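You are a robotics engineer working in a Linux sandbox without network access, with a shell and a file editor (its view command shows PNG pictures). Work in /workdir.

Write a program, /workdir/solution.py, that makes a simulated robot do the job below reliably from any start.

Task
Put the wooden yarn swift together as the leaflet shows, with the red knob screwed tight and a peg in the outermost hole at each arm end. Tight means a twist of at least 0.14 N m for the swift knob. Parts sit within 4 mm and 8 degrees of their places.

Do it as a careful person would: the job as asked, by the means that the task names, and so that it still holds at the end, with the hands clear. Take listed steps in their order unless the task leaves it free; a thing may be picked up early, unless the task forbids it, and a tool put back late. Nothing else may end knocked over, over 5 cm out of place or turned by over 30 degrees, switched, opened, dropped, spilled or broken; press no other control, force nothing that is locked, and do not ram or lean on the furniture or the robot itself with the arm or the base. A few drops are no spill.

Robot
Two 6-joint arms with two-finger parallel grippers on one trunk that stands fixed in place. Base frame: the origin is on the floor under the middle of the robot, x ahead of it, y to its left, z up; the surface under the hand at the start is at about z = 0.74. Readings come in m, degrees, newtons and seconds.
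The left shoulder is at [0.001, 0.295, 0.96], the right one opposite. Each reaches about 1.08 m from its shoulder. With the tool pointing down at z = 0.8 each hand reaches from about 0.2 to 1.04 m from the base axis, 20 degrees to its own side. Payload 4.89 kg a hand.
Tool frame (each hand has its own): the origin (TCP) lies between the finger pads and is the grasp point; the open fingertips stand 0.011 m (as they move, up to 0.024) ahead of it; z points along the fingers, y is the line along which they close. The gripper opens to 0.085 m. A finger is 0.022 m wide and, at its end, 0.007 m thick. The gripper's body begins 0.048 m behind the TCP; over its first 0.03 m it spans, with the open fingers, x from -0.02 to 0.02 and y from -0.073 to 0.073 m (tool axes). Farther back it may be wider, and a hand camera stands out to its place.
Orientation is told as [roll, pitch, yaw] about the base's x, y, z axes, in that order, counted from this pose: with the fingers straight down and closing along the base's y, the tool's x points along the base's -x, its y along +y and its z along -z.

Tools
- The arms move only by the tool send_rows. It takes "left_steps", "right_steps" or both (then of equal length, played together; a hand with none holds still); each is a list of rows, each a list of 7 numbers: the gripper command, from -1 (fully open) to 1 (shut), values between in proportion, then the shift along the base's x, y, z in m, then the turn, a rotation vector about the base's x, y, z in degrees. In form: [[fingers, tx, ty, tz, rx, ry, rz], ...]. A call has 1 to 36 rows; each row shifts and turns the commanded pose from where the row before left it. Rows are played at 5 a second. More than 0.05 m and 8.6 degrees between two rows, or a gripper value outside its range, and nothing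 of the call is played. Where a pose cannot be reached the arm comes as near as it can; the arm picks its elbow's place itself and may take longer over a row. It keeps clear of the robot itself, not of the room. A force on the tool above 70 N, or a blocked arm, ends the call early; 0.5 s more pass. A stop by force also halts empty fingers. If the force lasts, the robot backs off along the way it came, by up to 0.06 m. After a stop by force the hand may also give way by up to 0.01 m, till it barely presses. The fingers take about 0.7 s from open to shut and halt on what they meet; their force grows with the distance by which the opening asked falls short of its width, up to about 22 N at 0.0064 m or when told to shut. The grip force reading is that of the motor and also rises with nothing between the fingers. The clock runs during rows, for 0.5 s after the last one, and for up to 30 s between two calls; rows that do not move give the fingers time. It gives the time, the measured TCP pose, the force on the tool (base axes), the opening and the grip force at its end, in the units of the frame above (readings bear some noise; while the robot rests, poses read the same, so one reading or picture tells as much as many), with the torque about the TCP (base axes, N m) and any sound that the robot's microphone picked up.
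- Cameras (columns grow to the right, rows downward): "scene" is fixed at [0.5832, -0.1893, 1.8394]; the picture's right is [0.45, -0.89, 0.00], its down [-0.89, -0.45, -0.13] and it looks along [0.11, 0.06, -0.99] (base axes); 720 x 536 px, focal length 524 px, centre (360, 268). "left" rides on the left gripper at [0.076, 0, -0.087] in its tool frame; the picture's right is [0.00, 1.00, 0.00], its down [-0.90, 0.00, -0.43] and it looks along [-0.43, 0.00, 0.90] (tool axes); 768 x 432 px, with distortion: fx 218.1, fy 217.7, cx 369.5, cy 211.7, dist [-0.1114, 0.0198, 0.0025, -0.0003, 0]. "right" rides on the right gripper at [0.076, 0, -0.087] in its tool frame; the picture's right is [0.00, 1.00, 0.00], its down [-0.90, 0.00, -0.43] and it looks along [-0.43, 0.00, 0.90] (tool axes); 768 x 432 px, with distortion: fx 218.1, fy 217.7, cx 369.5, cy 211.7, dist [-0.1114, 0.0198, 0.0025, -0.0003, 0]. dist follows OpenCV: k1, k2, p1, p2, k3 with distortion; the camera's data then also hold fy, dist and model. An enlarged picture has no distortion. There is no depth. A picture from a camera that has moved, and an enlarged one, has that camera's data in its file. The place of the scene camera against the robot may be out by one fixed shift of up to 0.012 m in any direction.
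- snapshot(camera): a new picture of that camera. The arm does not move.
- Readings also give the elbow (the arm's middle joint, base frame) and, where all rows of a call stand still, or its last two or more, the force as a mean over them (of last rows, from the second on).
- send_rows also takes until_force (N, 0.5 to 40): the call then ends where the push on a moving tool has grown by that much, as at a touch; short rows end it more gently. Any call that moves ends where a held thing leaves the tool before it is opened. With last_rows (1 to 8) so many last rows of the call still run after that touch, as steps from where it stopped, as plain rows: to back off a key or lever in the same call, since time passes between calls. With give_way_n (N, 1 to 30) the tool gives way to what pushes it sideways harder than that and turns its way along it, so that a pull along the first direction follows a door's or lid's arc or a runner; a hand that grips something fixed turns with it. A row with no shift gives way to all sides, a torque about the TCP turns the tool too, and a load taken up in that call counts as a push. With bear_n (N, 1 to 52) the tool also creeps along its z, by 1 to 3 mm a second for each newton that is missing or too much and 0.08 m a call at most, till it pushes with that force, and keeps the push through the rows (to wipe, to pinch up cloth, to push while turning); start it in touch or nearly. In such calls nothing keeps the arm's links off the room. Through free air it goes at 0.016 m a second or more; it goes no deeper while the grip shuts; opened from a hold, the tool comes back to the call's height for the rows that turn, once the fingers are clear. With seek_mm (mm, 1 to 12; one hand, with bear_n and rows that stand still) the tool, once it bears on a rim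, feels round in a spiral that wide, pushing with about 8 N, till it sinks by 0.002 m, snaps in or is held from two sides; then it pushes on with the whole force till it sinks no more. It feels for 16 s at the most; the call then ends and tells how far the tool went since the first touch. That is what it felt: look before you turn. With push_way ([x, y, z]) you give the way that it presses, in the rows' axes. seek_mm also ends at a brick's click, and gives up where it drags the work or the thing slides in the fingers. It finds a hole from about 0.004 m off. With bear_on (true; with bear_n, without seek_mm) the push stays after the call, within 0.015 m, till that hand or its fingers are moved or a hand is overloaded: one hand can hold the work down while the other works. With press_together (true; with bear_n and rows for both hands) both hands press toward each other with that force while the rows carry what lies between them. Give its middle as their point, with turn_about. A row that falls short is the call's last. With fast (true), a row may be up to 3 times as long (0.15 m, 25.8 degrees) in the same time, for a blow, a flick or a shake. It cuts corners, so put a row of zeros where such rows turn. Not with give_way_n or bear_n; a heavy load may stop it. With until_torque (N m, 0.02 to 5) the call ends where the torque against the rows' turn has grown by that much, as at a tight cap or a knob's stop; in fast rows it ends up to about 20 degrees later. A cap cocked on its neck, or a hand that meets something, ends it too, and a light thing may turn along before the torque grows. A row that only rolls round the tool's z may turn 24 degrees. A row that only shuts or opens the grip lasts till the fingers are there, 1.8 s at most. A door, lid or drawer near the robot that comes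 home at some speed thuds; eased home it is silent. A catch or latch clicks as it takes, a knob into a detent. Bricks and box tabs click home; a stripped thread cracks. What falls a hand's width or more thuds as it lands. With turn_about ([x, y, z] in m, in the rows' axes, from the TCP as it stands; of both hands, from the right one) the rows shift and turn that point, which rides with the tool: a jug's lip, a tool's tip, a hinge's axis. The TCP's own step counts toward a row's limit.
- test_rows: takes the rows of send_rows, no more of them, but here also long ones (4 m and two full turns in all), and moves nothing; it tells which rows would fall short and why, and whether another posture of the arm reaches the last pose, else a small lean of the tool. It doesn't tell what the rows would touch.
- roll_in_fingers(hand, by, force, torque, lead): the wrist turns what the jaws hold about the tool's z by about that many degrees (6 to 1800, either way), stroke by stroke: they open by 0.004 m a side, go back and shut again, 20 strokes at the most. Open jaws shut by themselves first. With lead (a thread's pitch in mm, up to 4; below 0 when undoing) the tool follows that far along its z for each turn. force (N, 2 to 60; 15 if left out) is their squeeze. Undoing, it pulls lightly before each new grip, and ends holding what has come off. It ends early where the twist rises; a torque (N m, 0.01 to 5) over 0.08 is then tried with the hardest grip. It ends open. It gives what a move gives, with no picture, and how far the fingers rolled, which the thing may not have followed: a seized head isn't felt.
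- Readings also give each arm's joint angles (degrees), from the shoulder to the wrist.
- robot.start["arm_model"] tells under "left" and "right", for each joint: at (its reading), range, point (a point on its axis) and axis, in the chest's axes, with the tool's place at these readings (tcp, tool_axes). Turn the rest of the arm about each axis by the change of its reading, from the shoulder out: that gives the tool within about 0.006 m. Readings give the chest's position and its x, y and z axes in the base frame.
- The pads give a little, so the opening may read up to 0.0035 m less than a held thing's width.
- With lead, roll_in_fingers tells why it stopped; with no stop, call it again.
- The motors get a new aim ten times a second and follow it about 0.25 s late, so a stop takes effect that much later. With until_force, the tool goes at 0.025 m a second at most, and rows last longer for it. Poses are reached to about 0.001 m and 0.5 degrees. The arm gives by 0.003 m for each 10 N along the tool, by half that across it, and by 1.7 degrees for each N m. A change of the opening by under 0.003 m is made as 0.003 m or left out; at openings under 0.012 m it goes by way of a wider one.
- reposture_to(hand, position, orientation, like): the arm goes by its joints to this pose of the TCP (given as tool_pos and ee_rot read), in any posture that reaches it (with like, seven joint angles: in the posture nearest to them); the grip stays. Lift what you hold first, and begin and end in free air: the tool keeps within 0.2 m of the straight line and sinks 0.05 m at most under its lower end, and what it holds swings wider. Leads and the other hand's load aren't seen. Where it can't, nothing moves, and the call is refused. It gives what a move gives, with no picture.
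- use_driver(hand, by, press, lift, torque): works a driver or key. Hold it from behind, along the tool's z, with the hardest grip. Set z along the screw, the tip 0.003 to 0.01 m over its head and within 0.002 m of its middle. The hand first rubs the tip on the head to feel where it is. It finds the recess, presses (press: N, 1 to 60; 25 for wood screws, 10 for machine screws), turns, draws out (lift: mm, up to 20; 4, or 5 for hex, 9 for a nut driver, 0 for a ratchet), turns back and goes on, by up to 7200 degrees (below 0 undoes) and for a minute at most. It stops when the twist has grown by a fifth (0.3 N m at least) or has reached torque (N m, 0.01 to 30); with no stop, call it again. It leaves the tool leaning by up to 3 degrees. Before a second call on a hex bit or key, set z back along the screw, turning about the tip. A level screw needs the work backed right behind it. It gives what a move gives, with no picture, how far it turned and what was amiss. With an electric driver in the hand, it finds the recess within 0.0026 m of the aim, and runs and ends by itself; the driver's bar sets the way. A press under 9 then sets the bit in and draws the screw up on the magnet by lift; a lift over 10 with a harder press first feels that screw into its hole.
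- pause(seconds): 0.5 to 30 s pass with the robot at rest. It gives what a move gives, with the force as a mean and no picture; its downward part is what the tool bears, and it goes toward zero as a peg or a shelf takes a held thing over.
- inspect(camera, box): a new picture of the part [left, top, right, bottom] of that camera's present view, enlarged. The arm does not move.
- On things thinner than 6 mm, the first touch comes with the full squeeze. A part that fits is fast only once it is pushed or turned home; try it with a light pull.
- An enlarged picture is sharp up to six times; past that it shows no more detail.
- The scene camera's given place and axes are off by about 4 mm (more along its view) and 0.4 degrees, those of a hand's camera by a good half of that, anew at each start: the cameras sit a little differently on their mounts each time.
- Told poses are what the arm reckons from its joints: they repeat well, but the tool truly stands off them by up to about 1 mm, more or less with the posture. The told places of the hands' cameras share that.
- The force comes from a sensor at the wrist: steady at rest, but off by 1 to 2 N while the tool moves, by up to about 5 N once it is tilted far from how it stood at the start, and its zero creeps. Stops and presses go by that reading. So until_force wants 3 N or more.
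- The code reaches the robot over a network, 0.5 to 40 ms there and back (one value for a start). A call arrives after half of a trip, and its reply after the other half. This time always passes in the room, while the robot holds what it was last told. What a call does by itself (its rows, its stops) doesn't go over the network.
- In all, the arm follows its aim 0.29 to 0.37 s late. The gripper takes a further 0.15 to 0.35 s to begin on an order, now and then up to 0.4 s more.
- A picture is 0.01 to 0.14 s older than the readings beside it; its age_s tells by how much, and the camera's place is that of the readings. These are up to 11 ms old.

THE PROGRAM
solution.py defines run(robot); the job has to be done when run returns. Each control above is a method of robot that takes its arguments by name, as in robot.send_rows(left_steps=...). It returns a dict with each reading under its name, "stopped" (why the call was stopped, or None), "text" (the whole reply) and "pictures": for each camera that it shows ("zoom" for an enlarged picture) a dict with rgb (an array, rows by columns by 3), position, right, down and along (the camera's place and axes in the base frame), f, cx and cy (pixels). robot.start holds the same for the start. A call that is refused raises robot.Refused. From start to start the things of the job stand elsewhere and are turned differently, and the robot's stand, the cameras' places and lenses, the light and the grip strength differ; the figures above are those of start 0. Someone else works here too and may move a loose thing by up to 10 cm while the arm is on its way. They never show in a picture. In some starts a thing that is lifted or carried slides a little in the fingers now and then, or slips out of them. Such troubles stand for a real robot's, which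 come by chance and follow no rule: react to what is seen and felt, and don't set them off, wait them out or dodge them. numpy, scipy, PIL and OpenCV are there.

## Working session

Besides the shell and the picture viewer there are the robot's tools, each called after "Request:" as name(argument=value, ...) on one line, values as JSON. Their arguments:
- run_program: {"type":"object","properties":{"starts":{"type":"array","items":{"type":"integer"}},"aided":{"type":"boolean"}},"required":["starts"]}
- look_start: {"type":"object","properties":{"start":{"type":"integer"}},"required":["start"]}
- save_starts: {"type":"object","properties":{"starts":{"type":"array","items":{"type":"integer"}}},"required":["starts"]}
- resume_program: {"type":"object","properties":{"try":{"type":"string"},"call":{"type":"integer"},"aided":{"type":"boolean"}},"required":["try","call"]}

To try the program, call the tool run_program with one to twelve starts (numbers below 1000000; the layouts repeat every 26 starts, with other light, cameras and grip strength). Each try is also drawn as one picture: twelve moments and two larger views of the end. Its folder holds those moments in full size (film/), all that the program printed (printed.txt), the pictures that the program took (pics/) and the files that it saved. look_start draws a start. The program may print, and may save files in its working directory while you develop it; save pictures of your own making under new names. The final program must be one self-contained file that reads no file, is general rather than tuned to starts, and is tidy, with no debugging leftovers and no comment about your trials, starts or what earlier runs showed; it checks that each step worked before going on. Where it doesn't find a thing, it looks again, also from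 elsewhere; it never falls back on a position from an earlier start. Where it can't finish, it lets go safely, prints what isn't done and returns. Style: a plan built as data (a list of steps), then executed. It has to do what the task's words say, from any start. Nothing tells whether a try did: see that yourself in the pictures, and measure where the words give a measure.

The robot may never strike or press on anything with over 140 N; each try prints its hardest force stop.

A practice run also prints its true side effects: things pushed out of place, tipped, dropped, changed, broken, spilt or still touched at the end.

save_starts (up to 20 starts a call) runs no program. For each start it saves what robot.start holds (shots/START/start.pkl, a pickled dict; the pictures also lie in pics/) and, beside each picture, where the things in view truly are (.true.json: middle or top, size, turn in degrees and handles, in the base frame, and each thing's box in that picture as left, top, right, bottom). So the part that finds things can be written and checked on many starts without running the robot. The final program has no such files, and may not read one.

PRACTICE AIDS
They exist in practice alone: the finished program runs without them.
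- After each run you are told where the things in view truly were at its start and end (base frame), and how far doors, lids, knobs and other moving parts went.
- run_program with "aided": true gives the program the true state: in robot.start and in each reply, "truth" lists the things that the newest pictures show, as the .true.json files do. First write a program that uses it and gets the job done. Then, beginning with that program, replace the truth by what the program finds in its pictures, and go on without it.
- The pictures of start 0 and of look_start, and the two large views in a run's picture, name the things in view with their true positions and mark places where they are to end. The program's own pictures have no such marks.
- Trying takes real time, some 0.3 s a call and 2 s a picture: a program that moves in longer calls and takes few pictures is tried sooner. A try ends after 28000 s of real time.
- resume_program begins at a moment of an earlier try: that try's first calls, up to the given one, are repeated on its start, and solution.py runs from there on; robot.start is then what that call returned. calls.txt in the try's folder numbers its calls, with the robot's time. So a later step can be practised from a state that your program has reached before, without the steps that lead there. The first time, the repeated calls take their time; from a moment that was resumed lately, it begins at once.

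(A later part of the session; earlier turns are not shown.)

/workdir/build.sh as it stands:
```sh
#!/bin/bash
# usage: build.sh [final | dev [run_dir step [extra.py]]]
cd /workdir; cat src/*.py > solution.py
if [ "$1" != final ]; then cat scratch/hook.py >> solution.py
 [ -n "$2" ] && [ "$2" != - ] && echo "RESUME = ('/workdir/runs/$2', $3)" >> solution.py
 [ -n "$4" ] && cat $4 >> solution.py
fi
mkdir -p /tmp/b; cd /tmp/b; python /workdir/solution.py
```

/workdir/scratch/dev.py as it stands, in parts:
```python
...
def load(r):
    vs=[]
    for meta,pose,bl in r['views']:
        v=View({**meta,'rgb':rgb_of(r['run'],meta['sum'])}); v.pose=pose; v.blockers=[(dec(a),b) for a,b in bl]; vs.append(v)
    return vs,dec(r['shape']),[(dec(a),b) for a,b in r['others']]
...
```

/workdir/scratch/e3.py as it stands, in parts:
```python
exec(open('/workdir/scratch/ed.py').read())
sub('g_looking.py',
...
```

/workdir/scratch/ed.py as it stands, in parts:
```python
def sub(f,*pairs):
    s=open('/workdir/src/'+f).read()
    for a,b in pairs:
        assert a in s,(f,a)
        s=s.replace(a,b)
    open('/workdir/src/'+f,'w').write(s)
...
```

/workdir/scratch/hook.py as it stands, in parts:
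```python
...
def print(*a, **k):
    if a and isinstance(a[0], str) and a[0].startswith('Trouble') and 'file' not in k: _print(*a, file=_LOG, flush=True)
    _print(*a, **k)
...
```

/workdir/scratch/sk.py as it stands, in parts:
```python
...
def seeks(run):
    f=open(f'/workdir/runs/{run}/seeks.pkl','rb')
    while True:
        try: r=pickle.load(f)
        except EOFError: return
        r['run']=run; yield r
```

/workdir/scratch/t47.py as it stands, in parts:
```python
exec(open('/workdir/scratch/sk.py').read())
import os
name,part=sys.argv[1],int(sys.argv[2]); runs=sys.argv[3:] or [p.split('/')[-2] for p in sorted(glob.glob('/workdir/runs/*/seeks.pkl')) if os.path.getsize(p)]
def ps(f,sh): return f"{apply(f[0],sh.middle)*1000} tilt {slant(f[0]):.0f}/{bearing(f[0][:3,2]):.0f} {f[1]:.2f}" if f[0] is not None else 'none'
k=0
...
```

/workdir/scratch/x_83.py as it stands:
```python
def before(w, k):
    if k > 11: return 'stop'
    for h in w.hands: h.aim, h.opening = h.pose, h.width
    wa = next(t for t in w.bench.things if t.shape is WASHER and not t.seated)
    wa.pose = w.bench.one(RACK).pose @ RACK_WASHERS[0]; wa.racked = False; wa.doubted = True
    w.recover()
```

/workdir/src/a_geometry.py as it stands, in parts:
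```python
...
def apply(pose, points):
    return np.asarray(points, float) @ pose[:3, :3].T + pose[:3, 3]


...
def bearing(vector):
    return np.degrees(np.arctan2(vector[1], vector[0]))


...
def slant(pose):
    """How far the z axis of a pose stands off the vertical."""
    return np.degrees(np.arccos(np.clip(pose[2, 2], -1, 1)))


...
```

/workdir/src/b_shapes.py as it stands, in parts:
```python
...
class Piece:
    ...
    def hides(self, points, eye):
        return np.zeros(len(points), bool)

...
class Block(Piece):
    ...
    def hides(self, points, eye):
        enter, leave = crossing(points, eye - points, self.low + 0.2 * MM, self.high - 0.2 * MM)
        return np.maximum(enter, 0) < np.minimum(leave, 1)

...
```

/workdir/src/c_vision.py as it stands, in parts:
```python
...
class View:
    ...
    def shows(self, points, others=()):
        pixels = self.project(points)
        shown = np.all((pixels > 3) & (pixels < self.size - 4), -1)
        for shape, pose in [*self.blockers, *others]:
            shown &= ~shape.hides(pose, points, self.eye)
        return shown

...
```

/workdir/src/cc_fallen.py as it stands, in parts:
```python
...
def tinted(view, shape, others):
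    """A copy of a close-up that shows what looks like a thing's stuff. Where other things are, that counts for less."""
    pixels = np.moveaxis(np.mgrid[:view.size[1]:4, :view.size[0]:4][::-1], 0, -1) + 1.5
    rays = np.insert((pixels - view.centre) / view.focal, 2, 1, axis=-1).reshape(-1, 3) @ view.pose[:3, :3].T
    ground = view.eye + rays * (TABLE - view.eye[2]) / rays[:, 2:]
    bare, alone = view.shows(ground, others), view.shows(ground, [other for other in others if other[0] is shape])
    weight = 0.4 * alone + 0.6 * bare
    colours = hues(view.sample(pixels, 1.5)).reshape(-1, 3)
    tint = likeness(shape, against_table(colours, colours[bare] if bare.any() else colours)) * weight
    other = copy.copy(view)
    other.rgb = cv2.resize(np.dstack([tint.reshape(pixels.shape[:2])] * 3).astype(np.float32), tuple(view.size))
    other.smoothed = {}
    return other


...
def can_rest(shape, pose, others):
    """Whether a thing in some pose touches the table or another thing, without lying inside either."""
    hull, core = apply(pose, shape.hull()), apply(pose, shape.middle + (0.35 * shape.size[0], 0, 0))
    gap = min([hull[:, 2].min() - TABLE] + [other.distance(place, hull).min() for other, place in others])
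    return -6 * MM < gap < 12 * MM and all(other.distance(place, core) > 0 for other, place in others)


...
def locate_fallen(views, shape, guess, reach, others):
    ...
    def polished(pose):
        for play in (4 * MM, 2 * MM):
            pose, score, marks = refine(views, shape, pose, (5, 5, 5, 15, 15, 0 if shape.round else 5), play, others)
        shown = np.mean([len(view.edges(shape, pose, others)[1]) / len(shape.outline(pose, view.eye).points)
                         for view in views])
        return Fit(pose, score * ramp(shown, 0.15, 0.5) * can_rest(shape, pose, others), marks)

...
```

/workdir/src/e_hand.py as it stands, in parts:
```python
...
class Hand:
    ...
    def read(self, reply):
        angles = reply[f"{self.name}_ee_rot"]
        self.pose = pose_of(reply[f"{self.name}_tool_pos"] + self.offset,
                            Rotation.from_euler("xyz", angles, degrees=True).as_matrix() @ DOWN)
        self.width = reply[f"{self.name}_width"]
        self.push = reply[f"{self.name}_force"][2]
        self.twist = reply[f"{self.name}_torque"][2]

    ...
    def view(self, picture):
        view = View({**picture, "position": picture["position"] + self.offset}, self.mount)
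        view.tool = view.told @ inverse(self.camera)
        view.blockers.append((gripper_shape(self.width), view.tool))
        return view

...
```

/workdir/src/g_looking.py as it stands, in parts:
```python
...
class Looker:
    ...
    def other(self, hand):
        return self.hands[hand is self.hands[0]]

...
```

```bash
cd /workdir && sed -n 341,700p src/h_steps.py; cat scratch/hook.py scratch/sk.py
```

```text
        thing, goal = hand.held, self.place_of(seat)
        stance = self.stance_at(hand, thing, goal, hand.hold)
        if stance.pose is None:
            raise Trouble(f"the {thing.name} sits badly in the fingers")
        yaw, clear = yaw_of(stance.pose), seat.entry + seat.notch + (22 if thing.shape is PEG else 14) * MM
        mouth = goal[:3, 3] + UP * (seat.entry + seat.notch)
        self.look_past_load(hand, raised(level(*goal[:3, 3], yaw), clear) @ inverse(hand.hold), mouth)
        self.measure_hold(hand)
        _, seen = self.sight_seat(hand, seat)
        yaw += 0 if thing.shape.round else wrap(yaw_of(seen) - yaw, 180)
        tool = level(*seen[:3, 3], yaw) @ inverse(hand.hold)
        hand.move(raised(tool, clear), pace=10 * MM)
        hand.settle(raised(tool, seat.entry + 4 * MM), apply(hand.hold, UP * seat.notch))
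        return tool, stance

    def fit_on(self, hand, seat):
        """Lower the held part into its seat, feeling for the hole if need be. Returns as line_up does."""
        for _ in range(3):
            tool, stance = self.line_up(hand, seat)
            left = self.lower(hand, tool, seat.entry, seat.notch)
            for _ in range(2):
                if 5.5 * MM < left < seat.entry + 4 * MM:
                    hand.press([hand.aim] * 3, 5, seek_mm=4)
                    left = self.lower(hand, tool, seat.entry, seat.notch)
            if left < 5.5 * MM:
                return tool, stance
            hand.move(raised(hand.aim, seat.entry + 14 * MM - left), pace=6 * MM)
        raise Trouble(f"the {hand.held.name} does not go into its place")

    def confirm(self, hand, thing, proud=4.5 * MM):
        """Check with a close-up that a part sits in its seat, and no more than so proud of it."""
        seat = thing.seat
        thing.pose = raised(thing.pose, TABLE + seat.height - thing.pose[2, 3])
        view, place = self.sight_seat(hand, seat)
        place = place @ level(0, 0, 0, 180 * (abs(wrap(yaw_of(thing.pose) - yaw_of(place))) > 90))
        spread = (0.4, 0.4, 5, 3, 3, 0) if thing.shape is PEG else (0.5, 0.5, 5, 0, 0, 0 if thing.shape.round else 3)
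        sag = TABLE + seat.height - place[2, 3]
        others = [(shape, raised(pose, -sag)) for shape, pose in self.bench.near(place, thing)]
        fit = max((refine([view], thing.shape, raised(place, lift), spread, 3 * MM, others, place)
                   for lift in (0, 5 * MM, 10 * MM)), key=lambda fit: fit.score)
        if fit.marks.get("body", fit.score) < 0.45 or (fit.pose - place)[2, 3] > proud:
            raise thing.doubt("is not in its place")
        thing.settle_at(level(*place[:2, 3], TABLE + seat.height, yaw_of(fit.pose)))

    def twist_in(self, hand, seat):
        """Work a peg into its tight hole by twisting it to and fro: a push hard enough by itself would tip the swift.

        The arm sags under the push, so the peg is leant outward to suit. Returns whether it went all the way in.
        """
        def is_free(pose):
            return hand.posture(pose)[0] < 0.996 and self.bench.room(hand, pose, hand.width, hand.held) > 3 * MM

        peg = hand.aim @ hand.hold
        outward = along(bearing((peg - self.bench.one(PIN_FOOT).pose)[:3, 3]))
        leant = pose_of(peg[:3, 3], turn(np.cross(UP, outward) * 3) @ peg[:3, :3]) @ inverse(hand.hold)
        hand.press(hand.between(hand.aim, leant, MM, 0.5), 6)
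        for _ in range(8):
            before = hand.pose[2, 3]
            strokes = [hand.aim @ hand.hold @ level(0, 0, 0, yaw) @ inverse(hand.hold)
                       for yaw in (5, 10, 15, 10, 5, 0, -5, -10, -15, -10, -5, 0) * 3]
            hand.press([pose if is_free(pose) else hand.aim for pose in strokes], 6)
            if before - hand.pose[2, 3] < 0.5 * MM:
                break
        return (hand.pose @ hand.hold)[2, 3] < TABLE + seat.height - 4 * MM

    def arms_askew(self):
        """How far the arms are turned from their place between the feet."""
        foot, arm = self.bench.one(PIN_FOOT), self.bench.one(LOWER_ARM)
        return wrap(yaw_of(arm.pose) - yaw_of(foot.pose) - arm.seat.yaw, 180) if arm.seated else 0.0

    def arms_at(self, angle):
        """Each arm on the pin, with the pose that it has when the arms are turned so far from their place."""
        return [(arm, arm.pose @ level(0, 0, 0, angle - self.arms_askew()))
                for arm in self.bench.rotor() if not arm.shape.round]

    def choose_turn(self, angle):
        """The hand, arm and grip with which the arms can be turned to an angle from their place, if they have room."""
        rotor, best = self.bench.rotor(), (np.inf,)
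        sweep = [self.arms_at(step) for step in np.linspace(self.arms_askew(), angle, 12)]
        for arm, pose in itertools.chain(*sweep[2:]):
            if self.bench.gap(np.pad(apply(pose, arm.shape.hull()), ((0, 0), (0, 1))), *self.bench.swift()) < 5 * MM:
                return ()
        for hand, stations, yaw in itertools.product(self.hands, zip(*sweep), (0, 180)):
            arm = stations[0][0]
            tool = level(0, 0, 0, yaw) @ bar_grips(arm.shape, [(60, 0)])[0].tool
            path = [raised(pose @ tool, lift) for _, pose in stations for lift in (0, HOVER)]
            cost = max(map(hand.strain, path))
            if cost < best[0] and all(self.bench.room(hand, pose, 45 * MM, *rotor) > 4 * MM for pose in path):
                best = (cost, hand, arm, tool)
        return best[1:]

    def turn_arms(self, angle):
        """Grip an arm near the pin and swing it to an angle from its place. Returns whether there was a way to."""
        way = self.choose_turn(angle)
        if way:
            hand, arm, tool = way
            hand.opening = 45 * MM
            self.travel(hand, raised(arm.pose @ tool, HOVER))
            _, pin = self.sight_pin(hand, arm.seat)
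            hand.settle(raised(arm.pose @ tool, HOVER - 10 * MM), play=0.6 * MM)
            if hand.sink((arm.pose @ tool)[2, 3], 3.5 * MM, 5):
                raise Trouble(f"the fingers met something beside the {arm.name}")
            hand.set_opening(0.0)
            before, path = hand.pose, hand.swing(pin, self.arms_askew() - angle, 2)
            hand.play(path + path[-1:] * 2, until_force=8)
            turned = level(*pin, wrap(yaw_of(hand.pose) - yaw_of(before)))
            self.bench.shift(self.bench.rotor(), level(*pin), turned)
            hand.set_opening(45 * MM)
            hand.move(raised(hand.aim, HOVER), pace=10 * MM)
            self.sight_pin(hand, arm.seat)
        return bool(way)

    def gap_to_arms(self, angle, things):
        """How near, seen from above, the arms come to any of some things that lie lower than they do."""
        hulls = [apply(thing.pose, thing.shape.hull()) for thing in things]
        return min([0.05] + [footprint_gap(arm.shape, pose, hull).min() for arm, pose in self.arms_at(angle)
                             for hull in hulls if hull[:, 2].max() < pose[2, 3]])

    def strays(self):
        """The small parts that lie about."""
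        return [thing for thing in self.bench.things
                if thing.known and thing.shape.round and not (thing.seated or thing.racked)]

    def is_covered(self, thing):
        """Whether an arm keeps the fingers from a part that lies under it."""
        return self.gap_to_arms(self.arms_askew(), [thing]) < 15 * MM and not self.choose_grip([thing], None, True)

    def uncover(self):
        """Turn the arms so as to bare the table under them. Returns whether that could be done."""
        angles = [angle for angle in (35, -35, 25, -25, 0) if abs(angle - self.arms_askew()) > 20]
        angles.sort(key=lambda angle: -self.gap_to_arms(angle, self.strays()))
        return any(map(self.turn_arms, angles))

    def free_hands(self):
        """Draw the hands out of the work and put what they hold back where it came from, or else aside."""
        for hand in self.hands:
            thing = hand.held
            if thing:
                lift = TABLE + PIN.height + 15 * MM - (hand.aim @ hand.hold)[2, 3]
                hand.move(raised(hand.aim, max(0.0, lift)), pace=6 * MM)
                home, thing.taken_from = thing.taken_from, []
                standing, lying = self.spots_for(thing, [hand])
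                self.put_down(hand, home + (lying + standing if thing.shape is PEG else standing + lying))
            else:
                hand.set_opening(max(hand.opening, hand.width + 10 * MM))
            hand.move(raised(hand.aim, max(0.0, TABLE + 0.2 - hand.aim[2, 3])), pace=20 * MM)

    def is_astray(self, thing):
        """Whether a loose part lies badly or in the way. Pegs and washers are picked up from wherever they lie."""
        if not thing.known or thing.seated or thing.shape in (RACK, LEAFLET, PEG, WASHER):
            return False
        if not thing.flat:
            return not (thing.shape is KNOB and self.stands_in(thing))
        points = apply(thing.pose, thing.shape.hull())
        return any(footprint_gap(*bar, points).min() < 10 * MM for bar in outline_at(self.site, thing))

    def recover(self):
        """After some trouble: free the hands, see where everything is now, and put right what lies astray."""
        self.free_hands()
        turned = False
        for _ in range(6):
            missing = self.survey()
            if self.bench.swift():
                self.site = self.bench.one(PIN_FOOT).pose
            for thing in filter(self.stands_in, self.bench.things):
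                place = self.place_of(thing.seat)
                if thing.known and thing.shape is not PEG and (thing.pose - place)[2, 3] < 4 * MM:
                    thing.settle_at(level(*place[:3, 3], yaw_of(thing.pose)))
            astray = list(filter(self.is_astray, self.bench.things))
            if not turned and (missing or any(map(self.is_covered, self.strays()))) and self.uncover():
                turned = True
            elif astray:
                self.lay_aside(max(astray, key=lambda thing: apply(thing.pose, thing.shape.middle)[2]))
            else:
                break
        if missing or astray:
            raise Trouble(f"the {(missing + astray)[0].name} is lost or lies badly")
        if abs(self.arms_askew()) > 8 and self.gap_to_arms(0, self.strays()) > 15 * MM:
            self.turn_arms(0)

    def carry_out(self, action, details):
        """Do one step of the plan; after trouble, recover and try again, giving things a wider berth."""
        for attempt in range(TRIES):
            self.berth = min(BERTH + attempt * 10 * MM, 45 * MM)
            try:
                if attempt:
                    self.recover()
                return action(self, *details)
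            except (Trouble, ValueError, self.robot.Refused) as trouble:
                print(f"Trouble: {trouble}")
        raise Stuck("one step kept going wrong")

    def stand_down(self):
        """Put down whatever is held and take the hands clear."""
        for _ in range(TRIES):
            try:
                self.free_hands()
                for hand in self.hands:
                    self.park(hand)
                return
            except (Trouble, ValueError, self.robot.Refused) as trouble:
                print(f"Trouble: {trouble}")

    # ------------------------------------------------------------ the kinds of step

    def find_parts(self):
        missing = self.survey()
        if missing:
            raise Stuck(f"the {missing[0].name} is nowhere to be seen")

    def gather(self):
        """Bring the bars that lie too far off within reach."""
        for bar in map(self.bench.one, YAWS):
            if self.is_far(bar):
                self.slide_near(bar)

    def make_room(self):
        """Choose where to build, move aside what lies there, and fetch small parts from where they would be cut off."""
        for site, blockers in choose_site(self.bench, self.hands):
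            if all(free_spots(self.bench, self.hands, thing, outline_at(site, thing)) for thing in blockers):
                self.site = site
                for thing in sorted(blockers, key=lambda thing: thing.shape.round):
                    self.lay_aside(thing)
                for thing in filter(self.is_far, map(self.bench.one, (SPACER, KNOB))):
                    self.lay_aside(thing)
                return
        raise Stuck("there is no room to build the swift")

    def set_foot(self):
        foot = self.bench.one(PIN_FOOT)
        if apart(foot.pose, self.site) > 5 * MM or abs(wrap(yaw_of(foot.pose) - yaw_of(self.site), 180)) > 3:
            self.lay(foot, [self.site])
        foot.seated = True

    def is_filled(self, seat):
        return any(thing.seat == seat for thing in self.bench.swift())

    def put_on(self, seat):
        if not self.bench.swift():
            self.set_foot()
        if not self.is_filled(seat):
            hand = self.take_for(seat)
            thing = hand.held
            _, stance = self.fit_on(hand, seat)
            self.let_go(hand, stance.opening)
            self.confirm(hand, thing)

    def start_knob(self, seat):
        """Set the knob on the pin and give it half a turn under a light push, so that its thread takes."""
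        knob = self.bench.one(KNOB)
        if self.is_filled(seat):
            return
        if self.stands_in(knob):
            hand, _, _, stance = way = self.way_to(knob)
            self.grasp(*way)
        else:
            hand = self.take_for(seat)
            tool, stance = self.line_up(hand, seat)
            hand.sink(tool[2, 3], 1.2 * MM)
            if (hand.pose - tool)[2, 3] > seat.entry - 2.5 * MM:
                hand.press([hand.aim] * 3, 4, seek_mm=4)
            if not 4 * MM < (hand.pose - tool)[2, 3] < seat.entry - 2.5 * MM:
                raise Trouble("the knob does not go on the pin")
        angle = min(180, hand.posture(hand.aim)[2] + 160)
        hand.press(hand.swing((hand.pose @ hand.hold)[:3, 3], angle, 8), 3)
        self.let_go(hand, stance.opening)
        knob.settle_at(level(*knob.pose[:3, 3]))

    def wrench(self, hand):
        """Grip the knob hard and turn it on by small steps. Returns the greatest twist that was felt."""
        slack, twists = hand.twist, []
        hand.set_opening(0.0)
        while len(twists) < 8 and sum(twist > TIGHT * 1.3 for twist in twists) < 2:
            hand.press([hand.aim] * 2 + hand.swing(hand.aim[:3, 3], 4, 1), 2.5)
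            twists.append(hand.twist - slack)
        hand.set_opening(50 * MM)
        return sorted(twists)[-2]

    def tighten(self, seat):
        """Run the knob down its thread, twist it tight and check that it has come all the way down."""
        self.start_knob(seat)
        hand, knob, _, _ = way = self.way_to(self.bench.one(KNOB))
        tool = self.approach(*way)
        hand.sink(tool[2, 3], 3.5 * MM, 5)
        for _ in range(6):
            resists = hand.roll(1080)
            hand.move(raised(tool, (hand.pose - tool)[2, 3]))
            if resists and self.wrench(hand) > TIGHT * 1.1:
                hand.move(raised(tool, HOVER), pace=10 * MM)
                return self.confirm(hand, knob, 3 * MM)
        raise knob.doubt("does not get tight")

    def leave_peg(self, hand, tool, stance, proud):
        """Bring the arm level again by its peg, let go and check the peg."""
        peg = hand.held
        hand.move(tool, pace=3 * MM)
        self.let_go(hand, stance.opening)
        self.confirm(hand, peg, proud)

    def put_peg(self, seats):
        """Fill a hole: one where a peg stands half in, the one across from a lone peg, or else the farthest."""
        for peg in filter(self.stands_in, self.bench.things):
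            hand, _, _, stance = way = self.way_to(peg)
            self.grasp(*way)
            self.twist_in(hand, peg.seat)
            tool = level(*peg.pose[:2, 3], TABLE + peg.seat.height, yaw_of(peg.pose)) @ inverse(hand.hold)
            return self.leave_peg(hand, tool, stance, 4 * MM)
        free = [seat for seat in seats if not self.is_filled(seat)]
        seat = max(free, key=lambda seat: self.place_of(seat)[0, 3] - sum(other.on is seat.on for other in free))
        hand = self.take_for(seat)
        for _ in range(3):
            tool, stance = self.line_up(hand, seat)
            hand.sink(tool[2, 3] - 5 * MM, 1.2 * MM, 3)
            if self.twist_in(hand, seat):
                return self.leave_peg(hand, tool, stance, 2.8 * MM)
            hand.move(raised(tool, seat.entry + 14 * MM), pace=4 * MM)
        raise Trouble("the peg does not go into its hole")

    def square_arms(self):
        """The arms turn freely, so the knob or the fingers may have dragged them out of their place."""
        if abs(self.arms_askew()) > 3:
            self.turn_arms(0)
        if abs(self.arms_askew()) > 6:
            raise Trouble("the arms are not midway between the feet")


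# ======== DEV HOOK ========
import pickle, time, os, sys
np.set_printoptions(precision=1, suppress=True, linewidth=200)
_LOG = open('log.txt', 'w')
def log(*a, out=False):
    print(*a, file=_LOG, flush=True)
    if out: print(*a)
def _ps(p): return f"{p[:3,3]*1000} yaw {yaw_of(p):.1f} sl {min(slant(p),180-slant(p)):.1f}"
_NAMES = {v: k for k, v in list(globals().items()) if isinstance(v, Shape)}
_SEEN = set()
class _Proxy:
    def __init__(s, r): s.r = r; s.n = 0; s.pics = 0; s.start = r.start; s.Refused = r.Refused; s.t = 0; s.drop = None; s.step = 0
    def __getattr__(s, name):
        f = getattr(s.r, name)
        def call(**k):
            s.n += 1; rep = f(**k); s.t = rep.get('t', s.t)
            for p in rep.get('pictures', {}).values(): p['no'] = s.n
            h = k.get('hand') or k.get('camera') or ('left' if 'left_steps' in k else 'right')
            if name in ('inspect', 'snapshot'): log(f'#{s.n} {name} {h} {k.get("box","")}')
            elif h + '_tool_pos' in rep:
                rows = k.get(h + '_steps', []); o = {a: b for a, b in k.items() if not a.endswith('_steps')}
                log(f'#{s.n} t{s.t} {name[:4]} {h[0]} {len(rows)}r d{np.sum(rows,0)[1:4]*1000 if rows else ""} {o or ""} -> {np.array(rep[h+"_tool_pos"])*1000} {rep[h+"_ee_rot"]} w{rep[h+"_width"]*1000:.1f} F{rep[h+"_force"]} T{rep[h+"_torque"]} {rep["stopped"] or ""} {rep.get("sound","")} e{rep[h+"_joint angles"][3]}')
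                txt = ' | '.join(l for l in rep['text'].split('\n') if l.strip() and 'joints allow' not in l and not l.startswith(('left_', 'right_', 'chest', 't:')))
                if txt not in _SEEN and not rep['stopped'] or name != 'send_rows' or any(k in txt.lower() for k in ('sound', 'heard', 'short', 'reach')): log('   TEXT', txt)
                _SEEN.add(txt)
            return rep
        def dropping(**k):
            key = s.drop and s.drop['hand'].name + '_steps'
            if not s.drop or key not in k: return call(**k)
            if not s.drop['hand'].held: s.drop = None; return call(**k)
            if s.drop['skip'] > 0: s.drop['skip'] -= 1; return call(**k)
            d, s.drop = s.drop, None
            rows = k[key]; n = int(d['share'] * len(rows)); g = 1 - 2 * (d['hand'].width + 0.016) / 0.085
            log(f"   INJECT drop of {d['hand'].held.name} at row {n} of {len(rows)}", out=True)
            call(**{key: (rows[:n] + [[g, *r[1:]] for r in rows[n:n + 4]] + [[g, 0, 0, 0, 0, 0, 0]] * 3)[:36]}, **{a: b for a, b in k.items() if a == 'until_force'})
            call(**{key: [[g, 0, 0, 0, 0, 0, 0]]})
            rep = call(**{key: [[1, 0, 0, 0, 0, 0, 0]]}); rep['stopped'] = 'injected'
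            return rep
        return dropping if name == 'send_rows' else call
_vi = View.__init__
def _vinit(self, picture, *a, **k):
    _vi(self, picture, *a, **k); self.no = picture.get('no', 0)
    self.meta = {k: v for k, v in picture.items() if k != 'rgb'}; self.meta['sum'] = int(np.asarray(picture['rgb']).astype(np.int64).sum())
_gs = gripper_shape
def gripper_shape(w):
    s = _gs(w); s.w = w; return s
def _enc(sh): return _NAMES.get(sh) or (('grip', sh.w) if hasattr(sh, 'w') else [(_enc(m.shape), m.pose) for m in sh.pieces])
_REC = open('fits.pkl', 'wb')
View.__init__ = _vinit
_count = [0]
def _draw(view, shape, pose, others, name):
    im = view.rgb.astype(np.uint8).copy()
    e, px, n = view.edges(shape, pose, others)
    for p, q, k in zip(px, n, e.kinds):
        cv2.line(im, tuple(((p + q * 1.5) * 16).astype(int)), tuple(((p + q * 5) * 16).astype(int)), [(255,255,0),(0,255,0),(0,255,255),(255,0,255),(0,128,255)][k], 1, cv2.LINE_AA, 4)
    cv2.imwrite(name, im[..., ::-1], [cv2.IMWRITE_JPEG_QUALITY, 85])
_refine = refine
def refine(views, shape, guess, spread, play=2 * MM, others=(), prior=None):
    fit = _refine(views, shape, guess, spread, play, others, prior)
    if sys._getframe(1).f_code.co_name == 'polished': return fit
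    nm = _NAMES.get(shape, 'GROUP'); _count[0] += 1
    fr = sys._getframe(1); loc = fr.f_locals if fr.f_code.co_name == 'locate' else None
    pickle.dump(dict(n=_count[0], caller=(fr.f_back if loc else fr).f_code.co_name, views=[(v.meta, v.pose, [(_enc(a), b) for a, b in v.blockers]) for v in views], shape=_enc(shape), guess=guess, spread=spread, play=play,
        others=[(_enc(a), b) for a, b in others], prior=prior, fit=tuple(fit), locate={k: loc[k] for k in ('guess', 'reach', 'turn_reach', 'height')} if loc else None), _REC); _REC.flush()
    log(f'   fit{_count[0]} {nm} #{views[0].no} {_ps(fit.pose)} d{(fit.pose-guess)[:3,3]*1000} score {fit.score:.2f} ' + ' '.join(f'{k}:{v:.2f}' for k, v in sorted(fit.marks.items())))
    if views[0].distortion is None and shape is not LEAFLET: _draw(views[0], shape, fit.pose, others, f'f{_count[0]:03d}_{nm}.jpg')
    return fit
_lf = locate_fallen; _SEEKS = open('seeks.pkl', 'wb')
def locate_fallen(views, shape, guess, reach, others):
    t = time.process_time(); fit = _lf(views, shape, guess, reach, others); _count[0] += 1; nm = _NAMES[shape]
    pickle.dump(dict(n=_count[0], views=[(v.meta, v.pose, [(_enc(a), b) for a, b in v.blockers]) for v in views], shape=nm, guess=guess, reach=reach, others=[(_enc(a), b) for a, b in others], fit=tuple(fit)), _SEEKS); _SEEKS.flush()
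    log(f'   SEEK{_count[0]} {nm} guess {guess[:2,3]*1000} -> ' + (f'{_ps(fit.pose)} tilt {slant(fit.pose):.0f} score {fit.score:.2f}' if fit.pose is not None else 'none'), f'{time.process_time()-t:.0f}s', out=True)
    for i, v in enumerate(views): _draw(v, shape, guess if fit.pose is None else fit.pose, others, f's{_count[0]:03d}_{i}_{nm}.jpg')
    return fit
_cal = calibrate
def calibrate(views, shape, guess, others):
    m, fits = _cal(views, shape, guess, others)
    log('   CALIB', m[:3,3]*1000, np.round(turn_between(np.eye(3), m[:3,:3]), 2).tolist(), 'bar', _ps(fits[0].pose), [round(f.score, 2) for f in fits])
    return m, fits
def _wrap(cls, name, show):
    f = getattr(cls, name)
    def g(self, *a, **k):
        t = time.time(); r = f(self, *a, **k); show(self, a, r, time.time() - t); return r
    setattr(cls, name, g)
_wrap(Handler, 'choose_grip', lambda s, a, r, t: log(f'   GRIP {t:.1f}s', (r[0].name, r[1].name, 'cost', round(r[2].cost, 1), round(r[3].cost, 1), 'open', round(r[3].opening*1000), _ps(r[3].pose @ r[2].tool)) if r else None))
_wrap(Handler, 'lower', lambda s, a, r, t: log(f'   LOWER left {r*1000:.1f} of {a[2]*1000:.0f}', out=False))
_wrap(Looker, 'measure_hold', lambda s, a, r, t: log('   HOLD', a[0].hold[:3,3]*1000, turn_between(DOWN, a[0].hold[:3,:3])))
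_SEATS = [p[2] for p in PLAN if len(p) > 2 and isinstance(p[2], Seat)] + OUTER_HOLES
def _save(w, name):
    r = w.robot; views = w.bench.map.views if w.bench.map else []
    st = dict(step=r.step, top=w.bench.map.top if w.bench.map else None, site=w.site, call=r.n,
              things=[{k: _SEATS.index(v) if k == 'seat' and v else v for k, v in t.__dict__.items() if k != 'shape'} for t in w.bench.things],
              hands=[dict(aim=h.aim, opening=h.opening, mount=h.mount, offset=h.offset, camera=h.camera, hold=h.hold, held=w.bench.things.index(h.held) if h.held else None) for h in w.hands])
    pickle.dump(st, open(name, 'wb'))
def _load(robot, run_dir, k):
    st = pickle.load(open(f'{run_dir}/state{k}.pkl', 'rb')); s0 = pickle.load(open(f'{run_dir}/start.pkl', 'rb'))
    now = robot.start; robot.start = s0; w = Worker(robot); robot.n = st['call']
    pickle.dump(s0, open('start.pkl', 'wb'))
    w.site = st['site']
    w.bench.map = TableMap.__new__(TableMap); w.bench.map.top = st['top']; w.bench.map.views = []
    for t, d in zip(w.bench.things, st['things']):
        t.__dict__.update(d); t.seat = None if t.seat is None else _SEATS[t.seat]
        if not isinstance(t.taken_from, list): t.taken_from = []
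    robot.step = st.get('step', k) if isinstance(k, str) else k
    for h, d in zip(w.hands, st['hands']):
        h.__dict__.update(d); h.held = None if d['held'] is None else w.bench.things[d['held']]; h.pose = h.aim; h.width = h.opening
        if h.name + '_tool_pos' in now: h.read(now)
    return w
_print = print
def print(*a, **k):
    if a and isinstance(a[0], str) and a[0].startswith('Trouble') and 'file' not in k: _print(*a, file=_LOG, flush=True)
    _print(*a, **k)
_rec = Worker.recover
def _recover(self):
    _save(self, f'staterec{self.robot.n}.pkl'); log(f'== RECOVER call {self.robot.n} t {self.robot.t}', out=True); _rec(self)
Worker.recover = _recover
_wrap(Worker, 'twist_in', lambda s, a, r, t: log(f'   TWIST {r} left {((a[0].pose @ a[0].hold)[2,3]-0.791)*1000:.1f}', out=not r))
_wrap(Worker, 'wrench', lambda s, a, r, t: log(f'   WRENCH {r:.2f}', out=True))
_wrap(Looker, 'verify', lambda s, a, r, t: log(f'   VERIFY {a[0].name} {r.score:.2f}'))
RESUME = None; _DONE = []
def run(robot):
    import traceback
    robot = _Proxy(robot); t0 = time.time()
    if RESUME: w = _load(robot, *RESUME)
    else:
        pickle.dump(dict(robot.start), open('start.pkl', 'wb')); w = Worker(robot)
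    try:
        for k, (name, action, *details) in enumerate(PLAN):
            if k < robot.step: continue
            robot.step = k
            if RESUME and isinstance(RESUME[1], str) and not _DONE:
                def action(w, *d, inner=action):
                    if not _DONE: _DONE.append(1); w.recover()
                    return inner(w, *d)
            if 'before' in globals() and before(w, k) == 'stop': break
            _save(w, f'state{k}.pkl'); log(f'== {k} {name} (call {robot.n}, t {robot.t}, real {time.time()-t0:.0f})')
            w.carry_out(action, details)
        _save(w, f'state{len(PLAN)}.pkl'); log(f'== end {len(PLAN)} (call {robot.n}, t {robot.t}, real {time.time()-t0:.0f})', out=True)
        if 'extra' in globals(): extra(w)
        else: w.stand_down()
    except Exception:
        log(traceback.format_exc()); log(f'FAILED in step {k} call {robot.n}:', traceback.format_exc().strip().split('\n')[-1], out=True)
        w.stand_down()
exec(open('/workdir/scratch/dev.py').read())
def seeks(run):
    f=open(f'/workdir/runs/{run}/seeks.pkl','rb')
    while True:
        try: r=pickle.load(f)
        except EOFError: return
        r['run']=run; yield r
```

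```bash
cd /workdir && cat scratch/dev.py | head -60; cat scratch/t47.py; cat > scratch/t49.py <<'EOF'
exec(open('/workdir/scratch/sk.py').read())
def ps(f,sh): return f"{apply(f[0],sh.middle)*1000} tilt {slant(f[0]):.0f}/{bearing(f[0][:3,2]):.0f} {f[1]:.2f}" if f[0] is not None else 'none'
src=open('/workdir/src/cc_fallen.py').read()
variants={'oldweight':src.replace("weight = 0.4 * alone + 0.6 * bare","weight = 0.4 + 0.6 * bare"),
          'norest':src.replace("* can_rest(shape, pose, others)","")}
for a in sys.argv[1:]:
    run,n=a.split(':'); r=next(r for r in seeks(run) if r['n']==int(n)); vs,sh,ot=load(r)
    print(a,'rec',ps(r['fit'],sh),'can_rest(rec)',can_rest(sh,r['fit'][0],ot), [k for k,_ in r['others']])
    for k,s in variants.items():
        g=dict(globals()); exec(s,g); print('   ',k,ps(g['locate_fallen'](vs,sh,r['guess'],r['reach'],ot),sh),flush=True)
EOF
time python scratch/t49.py 048_start31:78 056_start42:197
```

```text
import sys,glob,json,time,pickle
import numpy as np
from PIL import Image
for f in sorted(glob.glob('/workdir/src/*.py')): exec(compile(open(f).read(),f,'exec'))
np.set_printoptions(precision=2,suppress=True,linewidth=170)
def pic(path):
    d=json.load(open(path.replace('.png','.json')))
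    for k in ('position','right','down','along','dist'):
        if k in d: d[k]=np.array(d[k],float)
    d['rgb']=np.array(Image.open(path).convert('RGB')); return d
def draw(view,items,others=(),scale=1):
    im=cv2.resize(view.rgb.astype(np.uint8),None,fx=scale,fy=scale,interpolation=cv2.INTER_CUBIC)
    col=[(255,255,0),(0,255,0),(0,255,255),(255,0,255),(0,128,255)]
    for sh,pose in items:
        e,px,n=view.edges(sh,pose,others)
        for p,q,k in zip(px,n,e.kinds):
            p=(p+0.5)*scale-0.5
            cv2.line(im,tuple((p*16).astype(int)),tuple(((p+q*3)*16).astype(int)),col[k],1,cv2.LINE_AA,4)
    return im
def sheet(ims,cols,out):
    h=max(i.shape[0] for i in ims); w=max(i.shape[1] for i in ims)
    W=np.zeros((h*((len(ims)+cols-1)//cols),w*cols,3),np.uint8)
    for k,i in enumerate(ims): W[k//cols*h:k//cols*h+i.shape[0],k%cols*w:k%cols*w+i.shape[1]]=i
    Image.fromarray(W).save(out)
def show(f): return f"{f.pose[:3,3]*1000} yaw {yaw_of(f.pose):.2f} slant {slant(f.pose):.2f} score {f.score:.2f} "+' '.join(f'{k}:{v:.2f}' for k,v in sorted(f.marks.items()))
def dec(e):
    if isinstance(e,str): return globals()[e]
    if isinstance(e,tuple): return gripper_shape(e[1])
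    return group(np.eye(4),[(dec(a),b) for a,b in e])
_idx={}
def rgb_of(run,total):
    if run not in _idx:
        _idx[run]={int(np.array(Image.open(f).convert('RGB')).astype(np.int64).sum()):f for f in glob.glob(f'/workdir/runs/{run}/pics/*.png')}
    return np.array(Image.open(_idx[run][total]).convert('RGB'))
def records(run):
    f=open(f'/workdir/runs/{run}/fits.pkl','rb')
    while True:
        try: r=pickle.load(f)
        except EOFError: return
        r['run']=run; yield r
def load(r):
    vs=[]
    for meta,pose,bl in r['views']:
        v=View({**meta,'rgb':rgb_of(r['run'],meta['sum'])}); v.pose=pose; v.blockers=[(dec(a),b) for a,b in bl]; vs.append(v)
    return vs,dec(r['shape']),[(dec(a),b) for a,b in r['others']]
def replay(r):
    vs,sh,ot=load(r); L=r['locate']
    return (locate(vs,sh,L['guess'],L['reach'],L['turn_reach'],L['height'],ot) if L else refine(vs,sh,r['guess'],r['spread'],r['play'],ot,r['prior'])),vs,sh,ot
exec(open('/workdir/scratch/sk.py').read())
import os
name,part=sys.argv[1],int(sys.argv[2]); runs=sys.argv[3:] or [p.split('/')[-2] for p in sorted(glob.glob('/workdir/runs/*/seeks.pkl')) if os.path.getsize(p)]
def ps(f,sh): return f"{apply(f[0],sh.middle)*1000} tilt {slant(f[0]):.0f}/{bearing(f[0][:3,2]):.0f} {f[1]:.2f}" if f[0] is not None else 'none'
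k=0
for run in runs:
    for r in seeks(run):
        if name!='ALL' and r['shape']!=name: continue
        k+=1
        if part<2 and k%2!=part: continue
        try: vs,sh,ot=load(r)
        except Exception as e: continue
        t=time.time(); f=locate_fallen(vs,sh,r['guess'],r['reach'],ot)
        print(run,r['n'],r['shape'],'old',ps(r['fit'],sh),'| new',ps(f,sh),f'{time.time()-t:.0f}s',flush=True)
048_start31:78 rec [735.18 -84.01 775.  ] tilt 0/0 0.88 can_rest(rec) True ['RACK', 'LOWER_ARM', 'UPPER_ARM', 'CROSS_FOOT', 'PIN_FOOT', 'KNOB', 'LEAFLET', 'WASHER', 'WASHER', 'PEG', 'PEG', 'PEG', 'PEG']
    oldweight [735.16 -84.02 775.  ] tilt 0/0 0.88
    norest [ 712.7  -105.37  749.18] tilt 78/-142 0.46
056_start42:197 rec [608.34  22.63 840.  ] tilt 0/0 0.91 can_rest(rec) True ['RACK', 'LOWER_ARM', 'UPPER_ARM', 'CROSS_FOOT', 'PIN_FOOT', 'KNOB', 'SPACER', 'LEAFLET', 'WASHER', 'WASHER', 'PEG', 'PEG', 'PEG']
    oldweight [608.34  22.62 840.  ] tilt 0/0 0.91
    norest [608.53  22.63 823.75] tilt 0/0 0.88
real	0m22.382s
user	0m22.087s
sys	0m0.467s
```

```bash
cd /workdir && python - <<'EOF'
exec(open('scratch/ed.py').read())
sub('src/cc_fallen.py' if False else 'cc_fallen.py',
("""    bare, alone = view.shows(ground, others), view.shows(ground, [other for other in others if other[0] is shape])
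    weight = 0.4 * alone + 0.6 * bare
""","""    bare = view.shows(ground, others)
    twin = np.any([other.hides(place, ground, view.eye) for other, place in others if other is shape], 0)
    weight = 0.4 * ~twin + 0.6 * bare
"""))
EOF
cat scratch/ed.py; sed -n 1,20p src/cc_fallen.py; time python scratch/t48.py 048_start31:78 056_start42:197 056_start44:183 042_start25:135; ls runs | tail -30 | tr '\n' ' '
```

```text
def sub(f,*pairs):
    s=open('/workdir/src/'+f).read()
    for a,b in pairs:
        assert a in s,(f,a)
        s=s.replace(a,b)
    open('/workdir/src/'+f,'w').write(s)
def cut(f,start,end,new):
    s=open('/workdir/src/'+f).read()
    a=s.index(start); b=s.index(end,a+1) if end else len(s)
    open('/workdir/src/'+f,'w').write(s[:a]+new+s[b:])


# ---------------------------------------------------------------- things that have fallen

def tinted(view, shape, others):
    """A copy of a close-up that shows what looks like a thing's stuff. Where other things are, that counts for less."""
    pixels = np.moveaxis(np.mgrid[:view.size[1]:4, :view.size[0]:4][::-1], 0, -1) + 1.5
    rays = np.insert((pixels - view.centre) / view.focal, 2, 1, axis=-1).reshape(-1, 3) @ view.pose[:3, :3].T
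    ground = view.eye + rays * (TABLE - view.eye[2]) / rays[:, 2:]
    bare = view.shows(ground, others)
    twin = np.any([other.hides(place, ground, view.eye) for other, place in others if other is shape], 0)
    weight = 0.4 * ~twin + 0.6 * bare
    colours = hues(view.sample(pixels, 1.5)).reshape(-1, 3)
    tint = likeness(shape, against_table(colours, colours[bare] if bare.any() else colours)) * weight
    other = copy.copy(view)
    other.rgb = cv2.resize(np.dstack([tint.reshape(pixels.shape[:2])] * 3).astype(np.float32), tuple(view.size))
    other.smoothed = {}
    return other


048_start31:78 rec [735.18 -84.01 775.  ] tilt 0/0 0.88 | 061 [735.18 -84.01 775.  ] tilt 0/0 0.88 | new [735.16 -84.02 775.  ] tilt 0/0 0.88 0
056_start42:197 rec [608.34  22.63 840.  ] tilt 0/0 0.91 | 061 [608.34  22.63 840.  ] tilt 0/0 0.91 | new [608.34  22.62 840.  ] tilt 0/0 0.91 3
056_start44:183 rec [583.55  14.91 819.01] tilt 0/0 0.71 | 061 [583.55  14.91 819.01] tilt 0/0 0.39 | new [580.54   1.17 837.16] tilt 48/-104 0.42 3
042_start25:135 rec [ 761.32 -348.82  742.69] tilt 16/172 0.69 | 061 [ 754.06 -332.87  760.43] tilt 80/-60 0.56 | new [ 752.78 -335.99  756.07] tilt 84/-64 0.37 1
060_start64 060_start65 060_start66 060_start67 060_start68 060_start69 060_start70 060_start71 060_start72 060_start73 060_start74 061_start74 062_start75 062_start76 062_start77 062_start78 062_start79 062_start80 062_start81 062_start82 062_start83 062_start84 062_start85 062_start86 063_start77 063_start80 063_start81 063_start83 064_start83 x56 
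real	0m50.146s
user	0m49.937s
sys	0m0.748s
```

```bash
cd /workdir && time python scratch/t47.py WASHER 2 064_start83 | head -12; ./build.sh dev 063_start83 11 scratch/x_83.py; tail -3 solution.py; sed -n 268,276p runs/062_start83/calls.txt | cut -c1-200
```

```text
064_start83 8 WASHER old [ 755.  -422.5  741.5] tilt 0/0 0.00 | new [ 780.28 -433.45  778.05] tilt 87/117 0.82 10s
064_start83 9 WASHER old [ 797.5 -565.   741.5] tilt 0/0 0.00 | new [ 762.25 -450.93  777.76] tilt 73/127 0.49 10s
064_start83 10 WASHER old [ 771.07 -454.63  755.5 ] tilt 0/0 0.00 | new [ 775.44 -437.75  756.01] tilt 89/109 0.79 10s
064_start83 11 WASHER old [ 771.07 -454.63  755.5 ] tilt 0/0 0.00 | new [ 774.34 -438.37  760.11] tilt 89/108 0.85 10s
064_start83 15 WASHER old [ 755.29 -430.84  744.81] tilt 12/-144 0.63 | new [ 774.44 -435.76  756.07] tilt 83/115 0.82 10s
064_start83 16 WASHER old [ 797.5 -570.   741.5] tilt 0/0 0.00 | new [ 761.29 -448.77  785.75] tilt 18/35 0.00 10s
064_start83 17 WASHER old [ 771.07 -454.63  755.5 ] tilt 0/0 0.00 | new [ 775.48 -439.81  756.01] tilt 90/-65 0.77 9s
064_start83 18 WASHER old [ 755.87 -432.25  744.51] tilt 11/-122 0.66 | new [ 776.36 -438.59  756.02] tilt 89/114 0.78 9s
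064_start83 26 WASHER old [ 760.  -420.   741.5] tilt 0/0 0.00 | new [ 774.44 -436.08  761.17] tilt 84/113 0.86 11s
064_start83 27 WASHER old [ 757.18 -435.13  744.22] tilt 10/-156 0.64 | new [ 775.55 -439.34  756.07] tilt 85/-74 0.82 9s
064_start83 28 WASHER old [ 760.51 -455.41  792.66] tilt 71/128 0.72 | new [ 765.8  -461.61  797.48] tilt 13/31 0.00 9s
064_start83 37 WASHER old [ 757.5 -425.   741.5] tilt 0/0 0.00 | new [ 774.64 -438.43  760.07] tilt 89/108 0.80 10s
    wa = next(t for t in w.bench.things if t.shape is WASHER and not t.seated)
    wa.pose = w.bench.one(RACK).pose @ RACK_WASHERS[0]; wa.racked = False; wa.doubted = True
    w.recover()
268 557.2 s send_rows
269 558.5 s send_rows
270 560.5 s send_rows
271 560.6 s inspect
272 568.4 s send_rows
273 568.4 s inspect
274 570.4 s send_rows
275 573.3 s send_rows
276 575.6 s send_rowsTraceback (most recent call last):
  File "/workdir/scratch/t47.py", line 14, in <module>
    print(run,r['n'],r['shape'],'old',ps(r['fit'],sh),'| new',ps(f,sh),f'{time.time()-t:.0f}s',flush=True)
    ~~~~~^^^^^^^^^^^^^^^^^^^^^^^^^^^^^^^^^^^^^^^^^^^^^^^^^^^^^^^^^^^^^^^^^^^^^^^^^^^^^^^^^^^^^^^^^^^^^^^^^
BrokenPipeError: [Errno 32] Broken pipe
Exception ignored on flushing sys.stdout:
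BrokenPipeError: [Errno 32] Broken pipe

real	2m8.641s
user	2m7.820s
sys	0m3.024s
```

```bash
cd /workdir; tail -8 solution.py; grep -n "twin = np.any" solution.py src/cc_fallen.py; ls runs | tail -3
```

```text
        w.stand_down()
RESUME = ('/workdir/runs/063_start83', 11)
def before(w, k):
    if k > 11: return 'stop'
    for h in w.hands: h.aim, h.opening = h.pose, h.width
    wa = next(t for t in w.bench.things if t.shape is WASHER and not t.seated)
    wa.pose = w.bench.one(RACK).pose @ RACK_WASHERS[0]; wa.racked = False; wa.doubted = True
    w.recover()
solution.py:719:    twin = np.any([other.hides(place, ground, view.eye) for other, place in others if other is shape], 0)
src/cc_fallen.py:11:    twin = np.any([other.hides(place, ground, view.eye) for other, place in others if other is shape], 0)
063_start83
064_start83
x56
```

Request:
resume_program(try="runs/062_start83", call=272)

```text
start 83: the program ran to its end; ended at 996 s after 177 calls; force stops 0; side effects: none; picture: runs/065_start83/film.png
truly, at the start (base frame, m): 
truly, at the end (base frame, m): swift foot with axle middle [0.733, -0.086, 0.781], turned -53.0 degrees; swift cross foot middle [0.733, -0.087, 0.752], turned 38.0 degrees; swift hub middle [0.733, -0.086, 0.775], turned 40.0 degrees; swift arm middle [0.733, -0.086, 0.798], turned 173.0 degrees; swift arm middle [0.733, -0.086, 0.798], turned 83.0 degrees; yarn peg middle [0.821, -0.404, 0.797], turned -74.0 degrees; yarn peg middle [0.835, -0.452, 0.797], turned -74.0 degrees; yarn peg middle [0.849, -0.5, 0.797], turned -74.0 degrees; yarn peg middle [0.863, -0.548, 0.797], turned -74.0 degrees; brass washer middle [0.733, -0.086, 0.808], turned -139.0 degrees; swift knob middle [0.796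, 0.187, 0.753], turned -67.0 degrees
== RECOVER call 215 t 0
   SEEK8 WASHER guess [ 755.  -422.5] -> [ 775.7 -436.9  756. ] yaw -65.4 sl 89.9 tilt 90 score 0.83 11s
Trouble: the fingers cannot get at the washer
== RECOVER call 232 t 596.9
   SEEK16 WASHER guess [ 755.  -422.5] -> [ 781.1 -447.4  745.4] yaw -125.8 sl 19.9 tilt 20 score 0.72 12s
   SEEK17 WASHER guess [ 775.7 -436.9] -> [ 774.8 -438.4  758.3] yaw -65.3 sl 88.1 tilt 88 score 0.75 10s
   SEEK19 WASHER guess [ 755.  -422.5] -> [ 753.7 -446.2  759.2] yaw -254.9 sl 89.8 tilt 90 score 0.86 12s
Trouble: the washer cannot be gripped where it lies
== RECOVER call 268 t 693.3
   SEEK27 WASHER guess [ 757.5 -422.5] -> [ 753.7 -444.6  756. ] yaw -73.5 sl 85.5 tilt 85 score 0.84 12s
Trouble: the fingers cannot get at the washer
== RECOVER call 286 t 734.9
   SEEK35 WASHER guess [ 757.5 -422.5] -> [ 753.5 -444.7  755.9] yaw -77.0 sl 82.2 tilt 82 score 0.84 12s
Trouble: the fingers cannot get at the washer
== RECOVER call 305 t 777.5
   SEEK43 WASHER guess [ 777.5 -420. ] -> [ 752.6 -443.5  759.7] yaw -74.5 sl 89.5 tilt 89 score 0.91 12s
   SEEK45 WASHER guess [ 777.5 -420. ] -> [ 707.  -456.4  756. ] yaw -73.6 sl 89.5 tilt 89 score 0.87 11s
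Trouble: the washer cannot be gripped where it lies
== RECOVER call 335 t 855.2
   SEEK53 WASHER guess [ 775.  -417.5] -> [ 707.  -456.4  756. ] yaw -73.5 sl 89.3 tilt 89 score 0.93 12s
   SEEK55 WASHER guess [ 775.  -417.5] -> [ 701.5 -444.6  740. ] yaw -5.3 sl 0.0 tilt 0 score 0.96 12s
== end 19 (call 387, t 985.0, real 467)
```

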